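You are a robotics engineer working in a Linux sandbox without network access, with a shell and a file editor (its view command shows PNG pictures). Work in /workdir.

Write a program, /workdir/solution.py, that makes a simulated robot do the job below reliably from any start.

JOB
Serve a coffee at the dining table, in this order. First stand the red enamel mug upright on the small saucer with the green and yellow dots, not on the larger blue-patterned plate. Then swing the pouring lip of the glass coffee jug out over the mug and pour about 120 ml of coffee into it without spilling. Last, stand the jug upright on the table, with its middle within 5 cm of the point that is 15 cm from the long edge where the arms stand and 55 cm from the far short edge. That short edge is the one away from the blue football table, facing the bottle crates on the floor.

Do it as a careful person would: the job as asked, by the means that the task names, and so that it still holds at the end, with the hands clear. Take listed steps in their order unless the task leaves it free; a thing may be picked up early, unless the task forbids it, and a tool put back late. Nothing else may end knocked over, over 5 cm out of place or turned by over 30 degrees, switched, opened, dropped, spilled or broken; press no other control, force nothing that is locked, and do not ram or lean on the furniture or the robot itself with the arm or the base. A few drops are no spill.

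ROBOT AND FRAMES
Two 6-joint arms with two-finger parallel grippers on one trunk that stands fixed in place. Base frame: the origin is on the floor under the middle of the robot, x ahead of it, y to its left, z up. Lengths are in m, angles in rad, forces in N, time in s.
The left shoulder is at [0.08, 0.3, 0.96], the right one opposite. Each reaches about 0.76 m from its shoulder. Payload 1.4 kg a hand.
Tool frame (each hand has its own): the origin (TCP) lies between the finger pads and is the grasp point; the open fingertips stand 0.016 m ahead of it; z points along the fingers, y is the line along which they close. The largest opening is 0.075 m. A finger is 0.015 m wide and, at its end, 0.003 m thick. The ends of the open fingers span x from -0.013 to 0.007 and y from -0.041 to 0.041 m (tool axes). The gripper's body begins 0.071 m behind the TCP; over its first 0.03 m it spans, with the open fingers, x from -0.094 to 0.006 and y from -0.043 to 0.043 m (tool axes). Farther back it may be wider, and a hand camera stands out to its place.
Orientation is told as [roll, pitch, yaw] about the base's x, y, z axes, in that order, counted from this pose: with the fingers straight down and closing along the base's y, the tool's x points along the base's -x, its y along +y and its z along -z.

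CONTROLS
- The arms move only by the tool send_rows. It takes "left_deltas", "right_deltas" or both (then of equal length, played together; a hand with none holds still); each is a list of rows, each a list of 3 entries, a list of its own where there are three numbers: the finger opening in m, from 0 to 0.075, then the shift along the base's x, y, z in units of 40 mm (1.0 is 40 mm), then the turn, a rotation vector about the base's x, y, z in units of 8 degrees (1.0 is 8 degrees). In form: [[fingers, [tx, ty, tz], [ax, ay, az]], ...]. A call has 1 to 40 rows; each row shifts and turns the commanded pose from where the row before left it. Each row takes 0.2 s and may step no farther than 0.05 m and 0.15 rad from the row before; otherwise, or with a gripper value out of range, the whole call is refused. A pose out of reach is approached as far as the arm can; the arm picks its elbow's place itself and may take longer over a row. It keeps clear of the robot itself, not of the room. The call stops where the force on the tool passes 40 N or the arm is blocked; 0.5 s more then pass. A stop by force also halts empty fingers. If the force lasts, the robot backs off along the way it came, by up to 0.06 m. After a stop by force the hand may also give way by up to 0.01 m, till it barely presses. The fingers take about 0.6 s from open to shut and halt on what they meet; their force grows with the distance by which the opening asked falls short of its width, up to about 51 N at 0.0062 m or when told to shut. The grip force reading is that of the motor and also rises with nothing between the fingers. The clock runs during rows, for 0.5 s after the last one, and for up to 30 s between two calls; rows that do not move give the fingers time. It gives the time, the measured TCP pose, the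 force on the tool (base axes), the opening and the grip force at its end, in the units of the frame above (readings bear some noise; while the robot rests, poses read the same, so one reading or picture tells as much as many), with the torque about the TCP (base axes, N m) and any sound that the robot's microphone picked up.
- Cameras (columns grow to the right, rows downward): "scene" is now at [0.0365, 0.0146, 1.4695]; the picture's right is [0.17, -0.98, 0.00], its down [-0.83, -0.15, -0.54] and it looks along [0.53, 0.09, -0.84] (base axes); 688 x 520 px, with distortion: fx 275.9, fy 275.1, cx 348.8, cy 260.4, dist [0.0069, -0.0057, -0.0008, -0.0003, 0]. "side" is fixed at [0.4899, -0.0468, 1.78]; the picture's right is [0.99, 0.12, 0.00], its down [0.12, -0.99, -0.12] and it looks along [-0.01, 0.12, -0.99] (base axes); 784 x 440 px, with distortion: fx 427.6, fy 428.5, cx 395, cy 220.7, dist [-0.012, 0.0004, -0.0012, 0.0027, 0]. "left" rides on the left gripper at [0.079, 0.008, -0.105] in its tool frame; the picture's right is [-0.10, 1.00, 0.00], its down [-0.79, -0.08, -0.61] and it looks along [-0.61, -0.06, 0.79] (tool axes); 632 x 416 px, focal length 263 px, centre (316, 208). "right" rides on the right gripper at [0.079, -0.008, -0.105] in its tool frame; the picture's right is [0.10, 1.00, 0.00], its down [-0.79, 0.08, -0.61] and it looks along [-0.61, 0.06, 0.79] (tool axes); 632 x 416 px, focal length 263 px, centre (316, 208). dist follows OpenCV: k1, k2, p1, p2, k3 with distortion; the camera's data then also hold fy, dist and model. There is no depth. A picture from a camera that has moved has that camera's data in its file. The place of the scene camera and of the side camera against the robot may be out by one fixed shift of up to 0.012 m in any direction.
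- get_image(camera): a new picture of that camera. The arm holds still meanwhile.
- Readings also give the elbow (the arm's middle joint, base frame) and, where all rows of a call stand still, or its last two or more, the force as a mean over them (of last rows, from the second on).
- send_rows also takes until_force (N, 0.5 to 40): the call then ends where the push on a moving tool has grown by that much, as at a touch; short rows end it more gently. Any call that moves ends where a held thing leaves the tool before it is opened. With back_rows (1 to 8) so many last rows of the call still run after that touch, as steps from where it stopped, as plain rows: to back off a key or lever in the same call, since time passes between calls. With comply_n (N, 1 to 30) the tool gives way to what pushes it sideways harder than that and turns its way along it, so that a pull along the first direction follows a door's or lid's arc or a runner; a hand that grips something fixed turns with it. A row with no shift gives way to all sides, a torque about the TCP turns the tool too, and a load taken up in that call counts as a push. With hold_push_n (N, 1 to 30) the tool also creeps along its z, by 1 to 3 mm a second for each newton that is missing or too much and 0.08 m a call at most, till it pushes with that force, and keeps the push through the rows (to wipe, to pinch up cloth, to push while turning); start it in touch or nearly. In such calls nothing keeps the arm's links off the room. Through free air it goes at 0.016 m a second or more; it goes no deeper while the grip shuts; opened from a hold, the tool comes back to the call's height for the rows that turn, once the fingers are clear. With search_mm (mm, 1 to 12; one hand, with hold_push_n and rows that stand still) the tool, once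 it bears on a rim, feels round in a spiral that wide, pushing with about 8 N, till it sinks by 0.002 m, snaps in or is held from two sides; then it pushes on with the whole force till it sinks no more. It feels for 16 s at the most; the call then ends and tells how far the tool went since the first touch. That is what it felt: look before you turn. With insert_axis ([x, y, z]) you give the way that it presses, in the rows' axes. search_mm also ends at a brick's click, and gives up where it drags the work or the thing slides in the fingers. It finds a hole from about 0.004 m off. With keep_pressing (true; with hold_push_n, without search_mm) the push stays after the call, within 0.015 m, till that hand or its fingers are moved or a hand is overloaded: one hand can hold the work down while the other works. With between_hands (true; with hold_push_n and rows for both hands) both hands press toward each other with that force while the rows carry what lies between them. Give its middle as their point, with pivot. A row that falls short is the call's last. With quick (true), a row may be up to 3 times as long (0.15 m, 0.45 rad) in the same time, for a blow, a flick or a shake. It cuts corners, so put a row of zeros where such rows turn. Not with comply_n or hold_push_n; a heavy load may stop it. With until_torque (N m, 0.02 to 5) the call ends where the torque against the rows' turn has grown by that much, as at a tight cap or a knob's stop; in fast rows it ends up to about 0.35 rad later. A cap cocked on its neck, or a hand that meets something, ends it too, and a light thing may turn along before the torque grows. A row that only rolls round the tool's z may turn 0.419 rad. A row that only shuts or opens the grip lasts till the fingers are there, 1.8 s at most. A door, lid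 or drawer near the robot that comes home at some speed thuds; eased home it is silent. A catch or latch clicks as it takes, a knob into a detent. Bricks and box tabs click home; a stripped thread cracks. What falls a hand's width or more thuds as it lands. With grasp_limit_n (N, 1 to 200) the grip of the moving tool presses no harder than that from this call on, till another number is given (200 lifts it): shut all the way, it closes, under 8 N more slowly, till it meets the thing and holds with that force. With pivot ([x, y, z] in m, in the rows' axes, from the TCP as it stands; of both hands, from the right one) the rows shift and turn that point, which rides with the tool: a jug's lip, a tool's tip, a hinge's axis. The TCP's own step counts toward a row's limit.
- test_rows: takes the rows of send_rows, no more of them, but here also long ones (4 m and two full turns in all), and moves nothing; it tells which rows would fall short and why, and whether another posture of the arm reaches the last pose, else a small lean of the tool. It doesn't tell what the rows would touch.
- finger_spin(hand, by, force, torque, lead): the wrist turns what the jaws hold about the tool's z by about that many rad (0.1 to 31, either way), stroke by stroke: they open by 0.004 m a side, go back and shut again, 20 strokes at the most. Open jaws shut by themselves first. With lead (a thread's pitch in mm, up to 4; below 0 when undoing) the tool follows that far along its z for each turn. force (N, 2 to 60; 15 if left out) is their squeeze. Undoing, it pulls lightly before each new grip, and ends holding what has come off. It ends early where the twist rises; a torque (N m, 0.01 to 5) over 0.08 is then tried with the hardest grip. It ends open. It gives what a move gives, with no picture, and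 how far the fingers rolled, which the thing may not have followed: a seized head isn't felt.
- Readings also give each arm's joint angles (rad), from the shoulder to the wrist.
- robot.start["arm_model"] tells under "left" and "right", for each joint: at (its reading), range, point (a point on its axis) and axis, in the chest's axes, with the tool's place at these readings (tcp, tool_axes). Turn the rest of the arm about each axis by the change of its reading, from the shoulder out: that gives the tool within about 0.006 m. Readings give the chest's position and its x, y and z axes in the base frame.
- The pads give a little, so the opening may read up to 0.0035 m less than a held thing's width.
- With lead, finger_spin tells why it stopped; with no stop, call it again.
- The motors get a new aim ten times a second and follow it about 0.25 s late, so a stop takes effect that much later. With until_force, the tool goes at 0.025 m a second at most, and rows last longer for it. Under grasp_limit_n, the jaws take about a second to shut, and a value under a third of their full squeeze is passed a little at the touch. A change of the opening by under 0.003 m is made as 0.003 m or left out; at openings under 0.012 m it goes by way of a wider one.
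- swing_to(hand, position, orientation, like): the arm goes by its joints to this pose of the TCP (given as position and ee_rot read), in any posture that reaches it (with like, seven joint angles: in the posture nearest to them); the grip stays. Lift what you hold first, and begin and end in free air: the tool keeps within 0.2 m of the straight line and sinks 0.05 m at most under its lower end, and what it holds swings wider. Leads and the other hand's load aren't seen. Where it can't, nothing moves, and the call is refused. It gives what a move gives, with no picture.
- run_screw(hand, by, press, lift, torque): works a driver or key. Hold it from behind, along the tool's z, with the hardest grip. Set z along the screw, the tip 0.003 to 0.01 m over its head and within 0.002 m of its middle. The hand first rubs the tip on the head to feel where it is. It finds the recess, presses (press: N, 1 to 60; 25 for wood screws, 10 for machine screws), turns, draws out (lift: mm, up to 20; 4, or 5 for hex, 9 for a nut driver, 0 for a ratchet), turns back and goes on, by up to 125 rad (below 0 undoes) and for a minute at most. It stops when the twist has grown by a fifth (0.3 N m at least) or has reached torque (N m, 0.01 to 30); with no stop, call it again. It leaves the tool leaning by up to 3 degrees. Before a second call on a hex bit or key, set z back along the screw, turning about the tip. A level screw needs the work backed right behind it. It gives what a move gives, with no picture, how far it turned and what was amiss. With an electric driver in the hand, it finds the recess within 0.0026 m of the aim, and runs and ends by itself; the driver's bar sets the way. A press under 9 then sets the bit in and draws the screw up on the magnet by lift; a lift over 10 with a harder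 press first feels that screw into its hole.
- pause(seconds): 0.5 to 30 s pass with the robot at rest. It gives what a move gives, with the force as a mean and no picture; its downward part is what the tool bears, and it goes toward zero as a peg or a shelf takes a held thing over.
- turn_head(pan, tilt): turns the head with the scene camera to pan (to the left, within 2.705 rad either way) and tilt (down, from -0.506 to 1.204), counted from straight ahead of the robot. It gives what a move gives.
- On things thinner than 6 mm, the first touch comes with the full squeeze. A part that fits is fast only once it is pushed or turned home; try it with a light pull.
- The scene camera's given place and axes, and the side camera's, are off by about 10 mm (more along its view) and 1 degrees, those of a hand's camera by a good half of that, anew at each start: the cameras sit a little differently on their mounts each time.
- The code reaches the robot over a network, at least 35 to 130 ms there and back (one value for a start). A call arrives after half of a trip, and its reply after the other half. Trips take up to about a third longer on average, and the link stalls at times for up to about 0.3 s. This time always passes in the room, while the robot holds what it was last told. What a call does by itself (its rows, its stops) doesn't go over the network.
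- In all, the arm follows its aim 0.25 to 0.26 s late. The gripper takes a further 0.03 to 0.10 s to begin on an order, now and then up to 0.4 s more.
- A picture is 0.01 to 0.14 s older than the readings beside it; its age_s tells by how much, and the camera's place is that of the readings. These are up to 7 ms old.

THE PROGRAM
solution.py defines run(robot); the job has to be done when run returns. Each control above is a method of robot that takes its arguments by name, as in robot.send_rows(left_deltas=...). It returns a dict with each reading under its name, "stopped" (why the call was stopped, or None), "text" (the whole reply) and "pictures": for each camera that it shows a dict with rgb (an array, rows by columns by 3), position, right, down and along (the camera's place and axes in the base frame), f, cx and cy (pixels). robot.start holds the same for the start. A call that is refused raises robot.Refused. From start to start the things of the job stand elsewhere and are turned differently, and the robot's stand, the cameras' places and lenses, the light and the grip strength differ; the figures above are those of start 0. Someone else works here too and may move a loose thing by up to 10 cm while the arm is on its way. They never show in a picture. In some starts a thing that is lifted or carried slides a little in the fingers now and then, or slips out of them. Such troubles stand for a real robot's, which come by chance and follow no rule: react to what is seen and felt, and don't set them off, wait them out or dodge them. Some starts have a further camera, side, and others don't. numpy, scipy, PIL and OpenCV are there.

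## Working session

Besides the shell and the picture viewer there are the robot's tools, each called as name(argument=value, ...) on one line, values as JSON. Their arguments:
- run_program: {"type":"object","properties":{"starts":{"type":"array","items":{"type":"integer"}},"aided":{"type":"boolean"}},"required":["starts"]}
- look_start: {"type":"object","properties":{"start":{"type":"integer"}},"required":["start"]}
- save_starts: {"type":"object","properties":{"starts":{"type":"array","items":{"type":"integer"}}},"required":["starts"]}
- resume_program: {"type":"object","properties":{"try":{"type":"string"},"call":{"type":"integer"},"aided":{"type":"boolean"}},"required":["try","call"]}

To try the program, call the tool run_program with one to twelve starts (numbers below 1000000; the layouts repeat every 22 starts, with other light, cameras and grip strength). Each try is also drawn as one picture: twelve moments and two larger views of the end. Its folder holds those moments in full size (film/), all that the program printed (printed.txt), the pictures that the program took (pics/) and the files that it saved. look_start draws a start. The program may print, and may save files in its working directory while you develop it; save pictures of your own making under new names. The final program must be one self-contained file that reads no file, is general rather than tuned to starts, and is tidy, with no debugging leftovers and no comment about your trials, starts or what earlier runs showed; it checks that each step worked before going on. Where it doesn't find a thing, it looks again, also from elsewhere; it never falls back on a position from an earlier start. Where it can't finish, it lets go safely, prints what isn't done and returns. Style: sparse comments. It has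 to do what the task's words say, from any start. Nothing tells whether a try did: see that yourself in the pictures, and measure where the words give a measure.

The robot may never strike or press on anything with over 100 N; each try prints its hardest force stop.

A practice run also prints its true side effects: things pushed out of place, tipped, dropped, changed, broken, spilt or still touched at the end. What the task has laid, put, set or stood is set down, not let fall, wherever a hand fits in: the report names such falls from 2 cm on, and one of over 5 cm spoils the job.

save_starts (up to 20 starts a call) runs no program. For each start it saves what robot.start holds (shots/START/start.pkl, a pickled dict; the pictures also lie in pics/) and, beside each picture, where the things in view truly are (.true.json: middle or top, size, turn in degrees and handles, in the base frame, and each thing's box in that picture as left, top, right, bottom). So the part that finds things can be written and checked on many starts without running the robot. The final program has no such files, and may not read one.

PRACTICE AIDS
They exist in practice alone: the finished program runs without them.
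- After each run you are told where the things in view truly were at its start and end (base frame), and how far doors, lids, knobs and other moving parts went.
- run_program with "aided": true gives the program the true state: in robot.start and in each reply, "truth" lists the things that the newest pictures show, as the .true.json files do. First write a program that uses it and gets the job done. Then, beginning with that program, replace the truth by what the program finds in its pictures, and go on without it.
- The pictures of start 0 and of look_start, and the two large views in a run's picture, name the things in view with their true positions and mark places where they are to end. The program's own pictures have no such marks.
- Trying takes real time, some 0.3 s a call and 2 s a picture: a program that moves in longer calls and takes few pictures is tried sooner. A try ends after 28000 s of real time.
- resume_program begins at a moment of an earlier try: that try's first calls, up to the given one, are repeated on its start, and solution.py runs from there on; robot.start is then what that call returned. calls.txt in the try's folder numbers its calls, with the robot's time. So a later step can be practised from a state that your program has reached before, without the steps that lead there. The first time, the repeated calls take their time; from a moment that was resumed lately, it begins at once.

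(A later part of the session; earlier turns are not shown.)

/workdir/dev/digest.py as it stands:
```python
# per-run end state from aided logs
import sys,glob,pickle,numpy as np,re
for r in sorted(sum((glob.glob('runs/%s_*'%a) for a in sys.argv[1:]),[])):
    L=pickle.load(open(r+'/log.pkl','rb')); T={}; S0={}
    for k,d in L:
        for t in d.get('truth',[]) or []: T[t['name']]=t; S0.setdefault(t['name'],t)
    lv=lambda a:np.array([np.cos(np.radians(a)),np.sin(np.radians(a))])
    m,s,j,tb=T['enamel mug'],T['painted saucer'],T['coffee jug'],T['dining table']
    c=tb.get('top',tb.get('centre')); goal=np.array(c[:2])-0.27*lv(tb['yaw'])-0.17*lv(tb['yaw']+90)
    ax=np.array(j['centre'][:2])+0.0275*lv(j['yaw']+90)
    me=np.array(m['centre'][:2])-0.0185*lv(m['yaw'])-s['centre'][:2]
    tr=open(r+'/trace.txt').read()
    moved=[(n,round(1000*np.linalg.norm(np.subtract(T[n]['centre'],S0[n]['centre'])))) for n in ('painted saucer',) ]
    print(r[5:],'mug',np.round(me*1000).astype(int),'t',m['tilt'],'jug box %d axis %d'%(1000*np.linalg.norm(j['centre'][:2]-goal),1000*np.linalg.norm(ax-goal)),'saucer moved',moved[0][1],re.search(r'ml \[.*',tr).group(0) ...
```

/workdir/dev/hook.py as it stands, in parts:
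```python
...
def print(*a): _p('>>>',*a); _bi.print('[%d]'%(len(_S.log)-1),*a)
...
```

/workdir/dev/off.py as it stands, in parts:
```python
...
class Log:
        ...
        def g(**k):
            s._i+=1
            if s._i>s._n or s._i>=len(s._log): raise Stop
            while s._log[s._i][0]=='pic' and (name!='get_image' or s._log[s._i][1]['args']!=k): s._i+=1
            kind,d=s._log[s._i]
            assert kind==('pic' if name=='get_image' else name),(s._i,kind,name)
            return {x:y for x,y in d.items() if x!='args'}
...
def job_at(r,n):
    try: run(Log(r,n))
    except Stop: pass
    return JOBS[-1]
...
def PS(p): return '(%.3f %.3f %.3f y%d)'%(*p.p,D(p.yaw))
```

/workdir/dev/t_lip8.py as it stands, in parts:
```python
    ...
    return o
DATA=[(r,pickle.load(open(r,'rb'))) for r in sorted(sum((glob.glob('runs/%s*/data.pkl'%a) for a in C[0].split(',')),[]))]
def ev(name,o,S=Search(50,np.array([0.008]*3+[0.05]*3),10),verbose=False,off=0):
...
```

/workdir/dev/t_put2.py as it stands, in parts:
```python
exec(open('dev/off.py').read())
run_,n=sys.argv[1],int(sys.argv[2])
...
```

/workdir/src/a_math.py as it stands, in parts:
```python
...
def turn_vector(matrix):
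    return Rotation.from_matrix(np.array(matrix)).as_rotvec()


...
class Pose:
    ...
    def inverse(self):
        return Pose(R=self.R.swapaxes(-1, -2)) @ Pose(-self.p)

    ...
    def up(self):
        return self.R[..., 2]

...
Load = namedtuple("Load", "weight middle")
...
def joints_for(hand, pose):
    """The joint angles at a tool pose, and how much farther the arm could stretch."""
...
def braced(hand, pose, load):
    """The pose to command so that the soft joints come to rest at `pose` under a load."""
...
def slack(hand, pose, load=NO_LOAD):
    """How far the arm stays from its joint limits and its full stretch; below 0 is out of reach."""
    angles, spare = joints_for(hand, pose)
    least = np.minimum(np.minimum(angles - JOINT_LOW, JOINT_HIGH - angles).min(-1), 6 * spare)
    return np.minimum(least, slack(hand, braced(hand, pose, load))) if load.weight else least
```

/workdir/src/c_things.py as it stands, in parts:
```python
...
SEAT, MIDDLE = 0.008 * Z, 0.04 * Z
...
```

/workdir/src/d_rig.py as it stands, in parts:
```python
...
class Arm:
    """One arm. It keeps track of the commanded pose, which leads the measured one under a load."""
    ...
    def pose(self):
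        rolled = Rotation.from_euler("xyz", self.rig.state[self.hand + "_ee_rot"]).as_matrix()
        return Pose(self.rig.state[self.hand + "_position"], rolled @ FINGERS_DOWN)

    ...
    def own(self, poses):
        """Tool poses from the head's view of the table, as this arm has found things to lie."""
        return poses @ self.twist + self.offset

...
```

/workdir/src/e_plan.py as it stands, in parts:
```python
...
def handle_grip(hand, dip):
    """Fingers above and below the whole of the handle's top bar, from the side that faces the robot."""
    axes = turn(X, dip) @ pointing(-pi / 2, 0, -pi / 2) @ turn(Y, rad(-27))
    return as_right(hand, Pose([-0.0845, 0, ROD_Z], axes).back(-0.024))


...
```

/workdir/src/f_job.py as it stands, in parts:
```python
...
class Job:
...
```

run_program(starts=[109,112,110,113,114,115,116,117,118,119,120,121], aided=true)

```text
start 109: the program ran to its end; ended at 182 s after 93 calls; force stops 0; side effects: none; picture: runs/072_start109/film.png
truly, at the start (base frame, m): enamel mug middle [0.607, 0.286, 0.799], turned -71.0 degrees; painted saucer middle [0.546, 0.055, 0.772], turned -82.0 degrees; coffee jug middle [0.594, -0.184, 0.812], turned -28.0 degrees; dining table top [0.9, -0.05, 0.76], turned 0.0 degrees; four-six domino middle [0.623, -0.425, 0.765], turned 146.0 degrees; blank-one domino middle [0.628, -0.506, 0.765], turned -111.0 degrees; six-six domino middle [0.702, -0.414, 0.765], turned -169.0 degrees; one-three domino middle [0.71, -0.498, 0.765], turned 95.0 degrees; one-two domino middle [0.636, -0.586, 0.765], turned 72.0 degrees; green chilli sauce bottle middle [0.808, 0.28, 0.837], turned -90.0 degrees; blank-two domino middle [0.785, -0.418, 0.765], turned 143.0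 degrees; blue-rimmed glass middle [0.725, 0.57, 0.818], turned 10.0 degrees; two-five domino middle [0.713, -0.583, 0.765], turned 116.0 degrees; two-six domino middle [0.625, -0.668, 0.765], turned 58.0 degrees
truly, at the end (base frame, m): enamel mug middle [0.56, 0.052, 0.807], turned -8.0 degrees; painted saucer middle [0.546, 0.055, 0.772], turned -82.0 degrees; coffee jug middle [0.742, -0.327, 0.812], turned -103.0 degrees; dining table top [0.9, -0.05, 0.76], turned 0.0 degrees; four-six domino middle [0.623, -0.425, 0.765], turned 146.0 degrees; blank-one domino middle [0.628, -0.506, 0.765], turned -111.0 degrees
[55] the right arm stopped: stopped in row 17 (right hand): the held thing left the tool; the commanded pose is now the measured one
[76] the right arm fell short with its load
[84] the jug has shifted
[87] no hand can move the jug by its rim
[88] no hand can move the jug by its rim
[89] no hand can move the jug by its rim
[90] no hand can move the jug by its rim
[91] no hand can move the jug by its rim
[92] no hand can move the jug by its rim
[93] no hand can move the jug by its rim
[93] Not done: the coffee is not poured
[93] Not done: the jug is not in its place
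[93] END cpu 54 ml [] 0

start 112: the program ran to its end; ended at 204 s after 105 calls; force stops 0; side effects: none; picture: runs/072_start112/film.png
truly, at the start (base frame, m): enamel mug middle [0.516, 0.253, 0.799], turned -177.0 degrees; painted saucer middle [0.576, -0.089, 0.772], turned -133.0 degrees; coffee jug middle [0.666, -0.274, 0.812], turned -89.0 degrees; dining table top [0.85, -0.15, 0.76], turned 0.0 degrees; four-six domino middle [0.573, -0.525, 0.765], turned 146.0 degrees; blue-rimmed glass middle [0.675, 0.47, 0.818], turned 10.0 degrees; six-six domino middle [0.652, -0.514, 0.765], turned -169.0 degrees; blank-one domino middle [0.578, -0.606, 0.765], turned -111.0 degrees; one-three domino middle [0.66, -0.598, 0.765], turned 95.0 degrees; blank-two domino middle [0.735, -0.518, 0.765], turned 143.0 degrees; one-two domino middle [0.586, -0.686, 0.765], turned 72.0 degrees
truly, at the end (base frame, m): enamel mug middle [0.555, -0.089, 0.807], turned 162.0 degrees; painted saucer middle [0.576, -0.089, 0.772], turned -133.0 degrees; coffee jug middle [0.584, -0.323, 0.812], turned 25.0 degrees; dining table top [0.85, -0.15, 0.76], turned 0.0 degrees; four-six domino middle [0.573, -0.525, 0.765], turned 146.0 degrees; blank-one domino middle [0.578, -0.606, 0.765], turned -111.0 degrees
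[15] the mug has been moved
[105] END cpu 36 ml [0, 69] 126

start 110: the program ran to its end; ended at 144 s after 75 calls; force stops 0; side effects: none; picture: runs/072_start110/film.png
truly, at the start (base frame, m): enamel mug middle [0.479, 0.267, 0.799], turned -42.0 degrees; painted saucer middle [0.509, 0.034, 0.772], turned -30.0 degrees; coffee jug middle [0.663, -0.167, 0.812], turned -56.0 degrees; dining table top [0.813, 0.177, 0.76], turned 45.0 degrees; green chilli sauce bottle middle [0.558, 0.388, 0.837], turned -45.0 degrees; citronella candle middle [0.495, 0.495, 0.802], turned 45.0 degrees; blue-rimmed glass middle [0.251, 0.491, 0.818], turned 55.0 degrees; palm basket middle [0.721, 0.226, 0.796], turned 45.0 degrees; tostada middle [0.721, 0.225, 0.783], turned -135.0 degrees; tostada middle [0.72, 0.225, 0.779], turned 45.0 degrees
truly, at the end (base frame, m): enamel mug middle [0.522, 0.04, 0.807], turned 37.0 degrees; painted saucer middle [0.509, 0.034, 0.772], turned -30.0 degrees; coffee jug middle [0.731, -0.148, 0.812], turned -24.0 degrees; dining table top [0.813, 0.177, 0.76], turned 45.0 degrees; blue-rimmed glass middle [0.251, 0.491, 0.818], turned 55.0 degrees; citronella candle middle [0.495, 0.495, 0.802], turned 45.0 degrees; green chilli sauce bottle middle [0.558, 0.388, 0.837], turned -45.0 degrees; blue-rimmed glass middle [0.499, 0.739, 0.818], turned -136.0 degrees
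[75] END cpu 26 ml [0, 75] 123

start 113: the program ran to its end; ended at 230 s after 120 calls; force stops 0; side effects: none; picture: runs/072_start113/film.png
truly, at the start (base frame, m): enamel mug middle [0.653, 0.267, 0.799], turned 140.0 degrees; painted saucer middle [0.543, -0.04, 0.772], turned 166.0 degrees; coffee jug middle [0.5, -0.261, 0.812], turned -151.0 degrees; dining table top [0.85, -0.15, 0.76], turned 0.0 degrees; four-six domino middle [0.573, -0.525, 0.765], turned 146.0 degrees; blue-rimmed glass middle [0.675, 0.47, 0.818], turned 10.0 degrees; six-six domino middle [0.652, -0.514, 0.765], turned -169.0 degrees; blank-one domino middle [0.578, -0.606, 0.765], turned -111.0 degrees; one-three domino middle [0.66, -0.598, 0.765], turned 95.0 degrees; blank-two domino middle [0.735, -0.518, 0.765], turned 143.0 degrees; one-two domino middle [0.586, -0.686, 0.765], turned 72.0 degrees
truly, at the end (base frame, m): enamel mug middle [0.522, -0.046, 0.807], turned 175.0 degrees; painted saucer middle [0.543, -0.04, 0.772], turned 167.0 degrees; coffee jug middle [0.566, -0.321, 0.812], turned -78.0 degrees; dining table top [0.85, -0.15, 0.76], turned 0.0 degrees; four-six domino middle [0.573, -0.525, 0.765], turned 146.0 degrees; blank-one domino middle [0.578, -0.606, 0.765], turned -111.0 degrees
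[120] END cpu 39 ml [0, 73] 126

start 114: the program ran to its end; ended at 222 s after 107 calls; force stops 0; side effects: none; picture: runs/072_start114/film.png
truly, at the start (base frame, m): enamel mug middle [0.631, 0.414, 0.799], turned -62.0 degrees; painted saucer middle [0.533, 0.186, 0.772], turned -159.0 degrees; coffee jug middle [0.682, -0.104, 0.812], turned 77.0 degrees; four-six domino middle [0.573, -0.375, 0.765], turned 146.0 degrees; blank-one domino middle [0.578, -0.456, 0.765], turned -111.0 degrees; six-six domino middle [0.652, -0.364, 0.765], turned -169.0 degrees; one-three domino middle [0.66, -0.448, 0.765], turned 95.0 degrees; one-two domino middle [0.586, -0.536, 0.765], turned 72.0 degrees; blank-two domino middle [0.735, -0.368, 0.765], turned 143.0 degrees; two-five domino middle [0.663, -0.533, 0.765], turned 116.0 degrees; two-six domino middle [0.575, -0.618, 0.765], turned 58.0 degrees; three-four domino middle [0.736, -0.45, 0.765], turned 100.0 degrees; blue-rimmed glass middle [0.675, 0.62, 0.818], turned 10.0 degrees; blank-three domino middle [0.735, -0.527, 0.765], turned 155.0 degrees; three-three domino middle [0.814, -0.367, 0.765], turned 149.0 degrees; two-two domino middle [0.666, -0.627, 0.765], turned -17.0 degrees
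truly, at the end (base frame, m): enamel mug middle [0.549, 0.168, 0.807], turned -21.0 degrees; painted saucer middle [0.533, 0.186, 0.772], turned -159.0 degrees; coffee jug middle [0.572, -0.145, 0.812], turned -145.0 degrees; blank-one domino middle [0.578, -0.456, 0.765], turned -111.0 degrees; four-six domino middle [0.573, -0.375, 0.765], turned 146.0 degrees; one-two domino middle [0.586, -0.536, 0.765], turned 72.0 degrees; two-six domino middle [0.575, -0.618, 0.765], turned 58.0 degrees
[15] the mug is not where it was expected
[107] END cpu 36 ml [0, 62] 119

start 115: the program ran to its end; ended at 265 s after 138 calls; force stops 0; side effects: none; picture: runs/072_start115/film.png
truly, at the start (base frame, m): enamel mug middle [0.539, 0.303, 0.799], turned -49.0 degrees; painted saucer middle [0.556, 0.112, 0.772], turned -117.0 degrees; coffee jug middle [0.627, -0.161, 0.812], turned 55.0 degrees; dining table top [0.9, -0.05, 0.76], turned 0.0 degrees; four-six domino middle [0.623, -0.425, 0.765], turned 146.0 degrees; blank-one domino middle [0.628, -0.506, 0.765], turned -111.0 degrees; six-six domino middle [0.702, -0.414, 0.765], turned -169.0 degrees; one-three domino middle [0.71, -0.498, 0.765], turned 95.0 degrees; one-two domino middle [0.636, -0.586, 0.765], turned 72.0 degrees; blank-two domino middle [0.785, -0.418, 0.765], turned 143.0 degrees; blue-rimmed glass middle [0.725, 0.57, 0.818], turned 10.0 degrees; two-five domino middle [0.713, -0.583, 0.765], turned 116.0 degrees; two-six domino middle [0.625, -0.668, 0.765], turned 58.0 degrees
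truly, at the end (base frame, m): enamel mug middle [0.567, 0.104, 0.807], turned -9.0 degrees; painted saucer middle [0.556, 0.112, 0.772], turned -117.0 degrees; coffee jug middle [0.602, -0.211, 0.812], turned -142.0 degrees; dining table top [0.9, -0.05, 0.76], turned 0.0 degrees
[138] END cpu 41 ml [0, 91] 122

start 116: the program ran to its end; ended at 227 s after 122 calls; force stops 0; side effects: none; picture: runs/072_start116/film.png
truly, at the start (base frame, m): enamel mug middle [0.62, 0.31, 0.799], turned 22.0 degrees; painted saucer middle [0.525, 0.087, 0.772], turned 150.0 degrees; coffee jug middle [0.556, -0.18, 0.812], turned 146.0 degrees; dining table top [0.85, -0.1, 0.76], turned 0.0 degrees; four-six domino middle [0.573, -0.475, 0.765], turned 146.0 degrees; six-six domino middle [0.652, -0.464, 0.765], turned -169.0 degrees; blank-one domino middle [0.578, -0.556, 0.765], turned -111.0 degrees; blue-rimmed glass middle [0.675, 0.52, 0.818], turned 10.0 degrees; one-three domino middle [0.66, -0.548, 0.765], turned 95.0 degrees; blank-two domino middle [0.735, -0.468, 0.765], turned 143.0 degrees; one-two domino middle [0.586, -0.636, 0.765], turned 72.0 degrees; three-four domino middle [0.736, -0.55, 0.765], turned 100.0 degrees; two-five domino middle [0.663, -0.633, 0.765], turned 116.0 degrees
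truly, at the end (base frame, m): enamel mug middle [0.54, 0.089, 0.807], turned 14.0 degrees; painted saucer middle [0.525, 0.087, 0.772], turned 150.0 degrees; coffee jug middle [0.561, -0.264, 0.812], turned -81.0 degrees; dining table top [0.85, -0.1, 0.76], turned 0.0 degrees; four-six domino middle [0.573, -0.475, 0.765], turned 146.0 degrees; blank-one domino middle [0.578, -0.556, 0.765], turned -111.0 degrees
[122] END cpu 36 ml [0, 71] 116

start 117: the program ran to its end; ended at 178 s after 94 calls; force stops 0; side effects: none; picture: runs/072_start117/film.png
truly, at the start (base frame, m): enamel mug middle [0.528, 0.284, 0.799], turned -92.0 degrees; painted saucer middle [0.553, 0.043, 0.772], turned -14.0 degrees; coffee jug middle [0.616, -0.261, 0.812], turned -128.0 degrees; dining table top [0.9, -0.15, 0.76], turned 0.0 degrees; four-six domino middle [0.623, -0.525, 0.765], turned 146.0 degrees; blue-rimmed glass middle [0.725, 0.47, 0.818], turned 10.0 degrees; six-six domino middle [0.702, -0.514, 0.765], turned -169.0 degrees; blank-one domino middle [0.628, -0.606, 0.765], turned -111.0 degrees; green chilli sauce bottle middle [0.781, 0.18, 0.837], turned -90.0 degrees; one-three domino middle [0.71, -0.598, 0.765], turned 95.0 degrees
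truly, at the end (base frame, m): enamel mug middle [0.535, 0.035, 0.807], turned -172.0 degrees; painted saucer middle [0.553, 0.043, 0.772], turned -14.0 degrees; coffee jug middle [0.607, -0.339, 0.812], turned 18.0 degrees
[94] END cpu 30 ml [0, 63] 123

start 118: the program ran to its end; ended at 184 s after 98 calls; force stops 0; side effects: none; picture: runs/072_start118/film.png
truly, at the start (base frame, m): enamel mug middle [0.587, 0.212, 0.799], turned -11.0 degrees; painted saucer middle [0.563, -0.061, 0.772], turned -148.0 degrees; coffee jug middle [0.612, -0.357, 0.812], turned -116.0 degrees; dining table top [0.9, -0.15, 0.76], turned 0.0 degrees; four-six domino middle [0.623, -0.525, 0.765], turned 146.0 degrees; blue-rimmed glass middle [0.725, 0.47, 0.818], turned 10.0 degrees; six-six domino middle [0.702, -0.514, 0.765], turned -169.0 degrees; blank-one domino middle [0.628, -0.606, 0.765], turned -111.0 degrees; one-three domino middle [0.71, -0.598, 0.765], turned 95.0 degrees
truly, at the end (base frame, m): enamel mug middle [0.575, -0.073, 0.807], turned -12.0 degrees; painted saucer middle [0.563, -0.061, 0.772], turned -148.0 degrees; coffee jug middle [0.618, -0.324, 0.812], turned -67.0 degrees; dining table top [0.9, -0.15, 0.76], turned 0.0 degrees
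[98] END cpu 31 ml [0, 83] 125

start 119: the program ran to its end; ended at 264 s after 135 calls; force stops 0; side effects: none; picture: runs/072_start119/film.png
truly, at the start (base frame, m): enamel mug middle [0.576, 0.41, 0.799], turned 51.0 degrees; painted saucer middle [0.564, 0.112, 0.772], turned 138.0 degrees; coffee jug middle [0.668, -0.151, 0.812], turned 46.0 degrees; dining table top [0.9, 0.05, 0.76], turned 0.0 degrees; four-six domino middle [0.623, -0.325, 0.765], turned 146.0 degrees; blank-one domino middle [0.628, -0.406, 0.765], turned -111.0 degrees; one-two domino middle [0.636, -0.486, 0.765], turned 72.0 degrees; six-six domino middle [0.702, -0.314, 0.765], turned -169.0 degrees; one-three domino middle [0.71, -0.398, 0.765], turned 95.0 degrees; two-six domino middle [0.625, -0.568, 0.765], turned 58.0 degrees; two-five domino middle [0.713, -0.483, 0.765], turned 116.0 degrees; blank-two domino middle [0.785, -0.318, 0.765], turned 143.0 degrees; three-four domino middle [0.786, -0.4, 0.765], turned 100.0 degrees; two-two domino middle [0.716, -0.577, 0.765], turned -17.0 degrees; blank-three domino middle [0.785, -0.477, 0.765], turned 155.0 degrees
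truly, at the end (base frame, m): enamel mug middle [0.577, 0.109, 0.807], turned 3.0 degrees; painted saucer middle [0.564, 0.112, 0.772], turned 138.0 degrees; coffee jug middle [0.611, -0.099, 0.812], turned -145.0 degrees; dining table top [0.9, 0.05, 0.76], turned 0.0 degrees
[135] END cpu 43 ml [0, 100] 122

start 120: the program ran to its end; ended at 181 s after 94 calls; force stops 0; side effects: none; picture: runs/072_start120/film.png
truly, at the start (base frame, m): enamel mug middle [0.643, 0.286, 0.799], turned -29.0 degrees; painted saucer middle [0.544, 0.082, 0.772], turned 98.0 degrees; coffee jug middle [0.593, -0.212, 0.812], turned 74.0 degrees; four-six domino middle [0.623, -0.525, 0.765], turned 146.0 degrees; blue-rimmed glass middle [0.725, 0.47, 0.818], turned 10.0 degrees; six-six domino middle [0.702, -0.514, 0.765], turned -169.0 degrees; blank-one domino middle [0.628, -0.606, 0.765], turned -111.0 degrees; one-three domino middle [0.71, -0.598, 0.765], turned 95.0 degrees
truly, at the end (base frame, m): enamel mug middle [0.55, 0.07, 0.807], turned -12.0 degrees; painted saucer middle [0.544, 0.082, 0.772], turned 98.0 degrees; coffee jug middle [0.629, -0.325, 0.812], turned -82.0 degrees; dining table top [0.9, -0.15, 0.76], turned 0.0 degrees
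[94] END cpu 31 ml [0, 56] 123

start 121: the program ran to its end; ended at 189 s after 97 calls; force stops 0; side effects: none; picture: runs/072_start121/film.png
truly, at the start (base frame, m): enamel mug middle [0.478, 0.275, 0.799], turned -18.0 degrees; painted saucer middle [0.426, 0.092, 0.772], turned -125.0 degrees; coffee jug middle [0.622, -0.169, 0.812], turned 140.0 degrees; dining table top [0.742, 0.177, 0.76], turned 45.0 degrees; green chilli sauce bottle middle [0.558, 0.361, 0.837], turned -45.0 degrees; citronella candle middle [0.424, 0.495, 0.802], turned 45.0 degrees; blue-rimmed glass middle [0.18, 0.491, 0.818], turned 55.0 degrees; palm basket middle [0.721, 0.199, 0.796], turned 45.0 degrees; tostada middle [0.721, 0.198, 0.783], turned -135.0 degrees; tostada middle [0.72, 0.198, 0.779], turned 45.0 degrees; tostada middle [0.72, 0.199, 0.771], turned -99.0 degrees; tostada middle [0.721, 0.199, 0.767], turned -171.0 degrees; four-six domino middle [0.812, -0.284, 0.765], turned -169.0 degrees; painted plate middle [0.622, 0.651, 0.772], turned 120.0 degrees; blue-rimmed glass middle [0.428, 0.739, 0.818], turned -136.0 degrees
truly, at the end (base frame, m): enamel mug middle [0.436, 0.096, 0.807], turned 35.0 degrees; painted saucer middle [0.426, 0.092, 0.772], turned -125.0 degrees; coffee jug middle [0.66, -0.13, 0.812], turned -52.0 degrees; dining table top [0.742, 0.177, 0.76], turned 45.0 degrees; blue-rimmed glass middle [0.18, 0.491, 0.818], turned 55.0 degrees; citronella candle middle [0.424, 0.495, 0.802], turned 45.0 degrees; blue-rimmed glass middle [0.428, 0.739, 0.818], turned -136.0 degrees; green chilli sauce bottle middle [0.558, 0.361, 0.837], turned -45.0 degrees
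[97] END cpu 30 ml [0, 80] 121
```

```bash
cd /workdir; cat runs/072_start109/trace.txt | cut -c1-230 | sed -n '20,75p'; python3 dev/digest.py 072
```

```text
[43 72s]   see jug q0.60 [ 9 -2 17] y1 t5.2
[47 76s]   see jug q0.59 [-2  0 -1] y-1 t5.0
[50 79s]   see jug q0.61 [-1  1 -1] y1 t5.5
[52 81s]   see jug q0.64 [-2  0  0] y0 t5.7
[54 83s]   see jug q0.47 [-4 -3  0] y0 t5.9
[54 83s] took jug right w 0.0073 off [ 5 -7  1] [-0.  1. -0.] offset [-1 -4 14]
[55 88s] !! [('stopp', 'stopped in row 17 (right hand): the held thing left the tool; the commanded pose is now the measured one')]
[55 88s] >>> the right arm stopped: stopped in row 17 (right hand): the held thing left the tool; the commanded pose is now the measured one
[59 96s] survey mug(0.551 0.060 0.768 y-6 t0) saucer(0.547 0.061 0.760 y-6 t0) jug(0.678 -0.201 0.760 y39 t0) goal [ 0.638 -0.213] depth 39.0
[59 96s] plan right cost 2.6 az 57 dip 0
[61 106s]   see jug q0.63 [-17  -2  20] y-1 t4.3
[64 109s]   see jug q0.66 [ 1 -4  0] y0 t4.2
[67 112s]   see jug q0.51 [-1 -1  1] y0 t5.1
[69 114s]   see jug q0.45 [-2  2 -1] y1 t4.3
[71 116s]   see jug q0.48 [-2 -2  1] y0 t3.6
[71 116s] took jug right w 0.0149 off [ 3  3 -2] [-2. -2. -1.] offset [-21  -7  21]
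[72 118s] !! [('right', 'row 4 (row 4: joint 4 at its end (1 is at the shoulder); short by 0.015 m and 0.07 rad)')]
[76 130s] carried right w 0.0359 err [  7  -2 -12] [-1.  4.  0.] gap 14 F [3.8, 0.4, -1.0]
[76 130s] >>> the right arm fell short with its load
[78 136s] survey mug(0.551 0.060 0.768 y-6 t0) saucer(0.547 0.061 0.760 y-6 t0) jug(0.752 -0.322 0.760 y-18 t0) goal [ 0.638 -0.213] depth 40.0
[78 136s] plan right cost 9.9 az 60 dip 0
[78 136s] shift jug right cost 12.5 dip 33 head -17 -> (0.721 -0.282 0.760 y20 t0) True
[80 144s]   see jug q0.55 [  2 -10  22] y2 t5.8
[80 144s] rocked 6
[84 150s]   see jug q0.48 [21 -8  2] y3 t5.9
[84 150s] >>> the jug has shifted
[87 157s] survey mug(0.551 0.060 0.768 y-6 t0) saucer(0.547 0.061 0.760 y-6 t0) jug(0.774 -0.324 0.760 y-12 t0) goal [ 0.638 -0.213] depth 40.4
[87 157s] plan right cost 20.5 az 57 dip 0
[87 157s] shift jug right cost 73.1 dip 33 head -21 -> (0.714 -0.285 0.760 y20 t0) True
[87 157s] >>> no hand can move the jug by its rim
[88 157s] survey mug(0.551 0.060 0.768 y-6 t0) saucer(0.547 0.061 0.760 y-6 t0) jug(0.774 -0.324 0.760 y-12 t0) goal [ 0.638 -0.213] depth 40.2
[88 157s] plan right cost 20.5 az 57 dip 0
[88 157s] shift jug right cost 72.4 dip 33 head -21 -> (0.714 -0.285 0.760 y20 t0) True
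[88 157s] >>> no hand can move the jug by its rim
[89 157s] survey mug(0.551 0.060 0.768 y-6 t0) saucer(0.547 0.061 0.760 y-6 t0) jug(0.774 -0.324 0.760 y-12 t0) goal [ 0.638 -0.213] depth 40.3
[89 157s] plan right cost 20.5 az 57 dip 0
[89 157s] shift jug right cost 72.1 dip 33 head -21 -> (0.714 -0.285 0.760 y20 t0) True
[89 157s] >>> no hand can move the jug by its rim
[90 157s] survey mug(0.551 0.060 0.768 y-6 t0) saucer(0.548 0.061 0.760 y-6 t0) jug(0.774 -0.324 0.760 y-12 t0) goal [ 0.638 -0.213] depth 40.2
[90 157s] plan right cost 20.5 az 57 dip 0
[90 157s] shift jug right cost 72.1 dip 33 head -21 -> (0.714 -0.285 0.760 y20 t0) True
[90 157s] >>> no hand can move the jug by its rim
[91 157s] survey mug(0.551 0.060 0.768 y-6 t0) saucer(0.547 0.061 0.760 y-6 t0) jug(0.774 -0.324 0.760 y-12 t0) goal [ 0.638 -0.213] depth 40.2
[91 157s] plan right cost 20.5 az 57 dip 0
[91 157s] shift jug right cost 72.4 dip 33 head -21 -> (0.714 -0.285 0.760 y20 t0) True
[91 157s] >>> no hand can move the jug by its rim
[92 157s] survey mug(0.551 0.060 0.768 y-6 t0) saucer(0.547 0.061 0.760 y-6 t0) jug(0.774 -0.324 0.760 y-12 t0) goal [ 0.638 -0.213] depth 40.2
[92 157s] plan right cost 20.5 az 57 dip 0
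[92 157s] shift jug right cost 72.4 dip 33 head -21 -> (0.714 -0.285 0.760 y20 t0) True
[92 157s] >>> no hand can move the jug by its rim
[93 157s] survey mug(0.551 0.060 0.768 y-6 t0) saucer(0.547 0.061 0.760 y-6 t0) jug(0.774 -0.324 0.760 y-12 t0) goal [ 0.638 -0.213] depth 40.3
[93 157s] plan right cost 20.5 az 57 dip 0
[93 157s] shift jug right cost 72.3 dip 33 head -21 -> (0.714 -0.285 0.760 y20 t0) True
[93 157s] >>> no hand can move the jug by its rim
[93 157s] >>> Not done: the coffee is not poured
[93 157s] >>> Not done: the jug is not in its place
072_start109 mug [-4  0] t 0 jug box 154 axis 179 saucer moved 0 ml [] 0
072_start110 mug [-2 -5] t 0 jug box 17 axis 11 saucer moved 0 ml [0, 75] 123
072_start112 mug [-3 -6] t 0 jug box 5 axis 23 saucer moved 0 ml [0, 69] 126
072_start113 mug [-3 -8] t 0 jug box 14 axis 13 saucer moved 0 ml [0, 73] 126
072_start114 mug [ -1 -11] t 0 jug box 26 axis 8 saucer moved 0 ml [0, 62] 119
072_start115 mug [-7 -5] t 0 jug box 29 axis 16 saucer moved 0 ml [0, 91] 122
072_start116 mug [-3 -2] t 0 jug box 19 axis 13 saucer moved 0 ml [0, 71] 116
072_start117 mug [ 0 -5] t 0 jug box 29 axis 32 saucer moved 0 ml [0, 63] 123
072_start118 mug [-6 -8] t 0 jug box 12 axis 14 saucer moved 0 ml [0, 83] 125
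072_start119 mug [-5 -4] t 0 jug box 28 axis 3 saucer moved 0 ml [0, 100] 122
072_start120 mug [-12  -8] t 0 jug box 5 axis 26 saucer moved 0 ml [0, 56] 123
072_start121 mug [-5 -7] t 0 jug box 12 axis 23 saucer moved 0 ml [0, 80] 121
```

```bash
cd /workdir; cat dev/t_put2.py; cat > dev/t_tw.py <<'EOF'
# twist about the handle's bar at first look and after the grip, from logs
import sys
exec(open('dev/off.py').read())
import io,contextlib
_al=Arm.align; REC=[]
def al(s,e,seen,g):
    _al(s,e,seen,g)
    if abs(g.up[2])<0.45: REC.append((np.degrees(turn_vector(e.R.T@seen.R)),s.offset*1000))
Arm.align=al
for r in sorted(sum((glob.glob('runs/%s*'%a) for a in sys.argv[1:]),[])):
    REC.clear()
    try:
        with contextlib.redirect_stdout(io.StringIO()):
            class L2(Log): pass
            _c=Job.carry
            def c(j,a,t,h,*x):
                if len(REC)>=2: raise Stop
                return _c(j,a,t,h,*x)
            Job.carry=c
            job_at(r,1000)
    except Exception as e: print('err',repr(e))
    Job.carry=_c
    print(r[5:],*['%s %s'%(np.round(a,1),np.round(b)) for a,b in REC[:2]])
EOF
python3 dev/t_tw.py 072
```

```text
exec(open('dev/off.py').read())
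run_,n=sys.argv[1],int(sys.argv[2])
_pc=plan_carry
on=[False]
def plan_carry(room,arm,jug,grip,stand,over,lean=LEAN):
    r,c=_pc(room,arm,jug,grip,stand,over,lean)
    f=sys._getframe(2).f_locals
    if 'best' in f and 'costs' in f:
        nominal=handle_grip(arm.hand,0)
        ld=Load(jug.weight,grip.inverse(MIDDLE))
        rims=stand.p+jug.pinch[1]*Z
        print('call',JOBS[-1].rig.robot._i,PS(stand),'stand %.1f'%stand_costs(room,arm,jug,grip,stand,lean),'carry %.1f'%c,'remote %.1f'%remoteness(jug,stand),'reach %.2f'%slack(arm.hand,Pose(rims,pointing(bearing(arm.hand,rims),rad(42)))),'retake %.1f'%stand_costs(room,arm,jug,nominal,stand),'slacks',np.array([slack(arm.hand,arm.own(p@grip),ld) for p in r[::2]]).round(2),'wedge',D(arm.wedged))
    return r,c
j=job_at(run_,n)
072_start109 [-1.8 -3.9 -1.5] [-17.  -2.  20.] [-0.7 -3.5 -0.1] [-21.  -7.  21.]
072_start110 [ 0.4 -2.  -4.7] [ -6. -11.   7.] [ 0.2 -3.3 -3.4] [ -6. -12.  10.]
072_start112 [ 0.9 -7.2 -1.4] [-14.  13.  21.] [ 0.3 -9.6  0.5] [-17.   9.  26.]
072_start113 [0.3 0.8 1.9] [ 8. 12. -7.] [2.2 3.2 2.8] [ 5.  5. -3.]
072_start114 [ 1.3 -2.5  0. ] [-11.  -7.  15.] [ 0.3 -4.  -1.5] [-8. -1. 12.]
072_start115 [-0.4  0.5 -2.7] [  1.  -7. -12.] [-2.9  5.2 -2.8] [ 5. -4. -9.]
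072_start116 [-0.2 -1.1 -2.9] [-5. -2. -2.] [ 1.8 -2.  -1.4] [-7. -3. -1.]
072_start117 [-0.9  0.4 -3.1] [ 7. -7. -0.] [ 0.5  0.1 -1. ] [ 8. -7. -1.]
072_start118 [-1.5  3.4  1.4] [ -8.   8. -12.] [-1.4  4.3  2.1] [ -7.   6. -11.]
072_start119 [-1.3 -0.9  1.2] [13. -8.  3.] [-1.1 -1.4  1.2] [13. -6.  6.]
072_start120 [ 2.8  1.4 -0.2] [  0.  -2. -18.] [ 3.5  0.4 -0.3] [  0.  -7. -11.]
072_start121 [-0.4  1.  -1.1] [15. 28. -3.] [-0.3 -2.   0.1] [14. 26.  3.]
```

```bash
cd /workdir; cat > /tmp/t.py <<'EOF'
exec(open('dev/off.py').read())
_c=Job.carry
def c(j,a,t,h,route,land):
    if j.rig.robot._i>=71:
        ld=Load(8.2,h.inverse(MIDDLE))
        print('aim',PS(a.aim),joints_for(a.hand,a.aim)[0],joints_for(a.hand,braced(a.hand,a.aim,ld))[0],slack(a.hand,a.aim,ld))
        print('pose',PS(a.pose),joints_for(a.hand,a.pose)[0],j.rig.state[a.hand+'_joint angles'])
        print('own',PS(a.own(t.pose@h)),joints_for(a.hand,a.own(t.pose@h))[0])
        g=handle_grip(a.hand,0)
        print('nominal',PS(t.pose@g),joints_for(a.hand,t.pose@g)[0],slack(a.hand,t.pose@g,ld))
        for dip in (0,4,8,12): print(dip,slack(a.hand,a.own(t.pose@handle_grip(a.hand,rad(dip))),ld))
        print([round(float(slack(a.hand,a.own(p@h),ld)),2) for p in route])
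        raise Stop
    return _c(j,a,t,h,route,land)
Job.carry=c
j=job_at('runs/072_start109',75)
EOF
python3 /tmp/t.py
```

```text
the right arm stopped: stopped in row 17 (right hand): the held thing left the tool; the commanded pose is now the measured one
aim (0.609 -0.271 0.865 y-115) [ 0.322  1.113  1.816 -1.448  2.332 -1.596] [ 0.322  1.055  1.782 -1.59   2.326 -1.578] -0.059569506223716484
pose (0.609 -0.270 0.870 y-115) [ 0.326  1.105  1.822 -1.463  2.335 -1.581] [0.326, 1.103, 0.0, 1.822, -1.461, 2.335, -1.58]
own (0.608 -0.269 0.869 y-115) [ 0.327  1.106  1.821 -1.462  2.336 -1.58 ]
nominal (0.634 -0.264 0.855 y-114) [ 0.317  1.137  1.704 -1.271  2.306 -1.571] 0.11732552255564643
0 -0.017145273598553334
4 0.10126478795089389
8 0.2251030535579015
12 0.35195303479235984
[0.1, 0.13, 0.12, 0.13, 0.14, 0.15, 0.18, 0.21, 0.24, 0.28, 0.32, 0.36]
```

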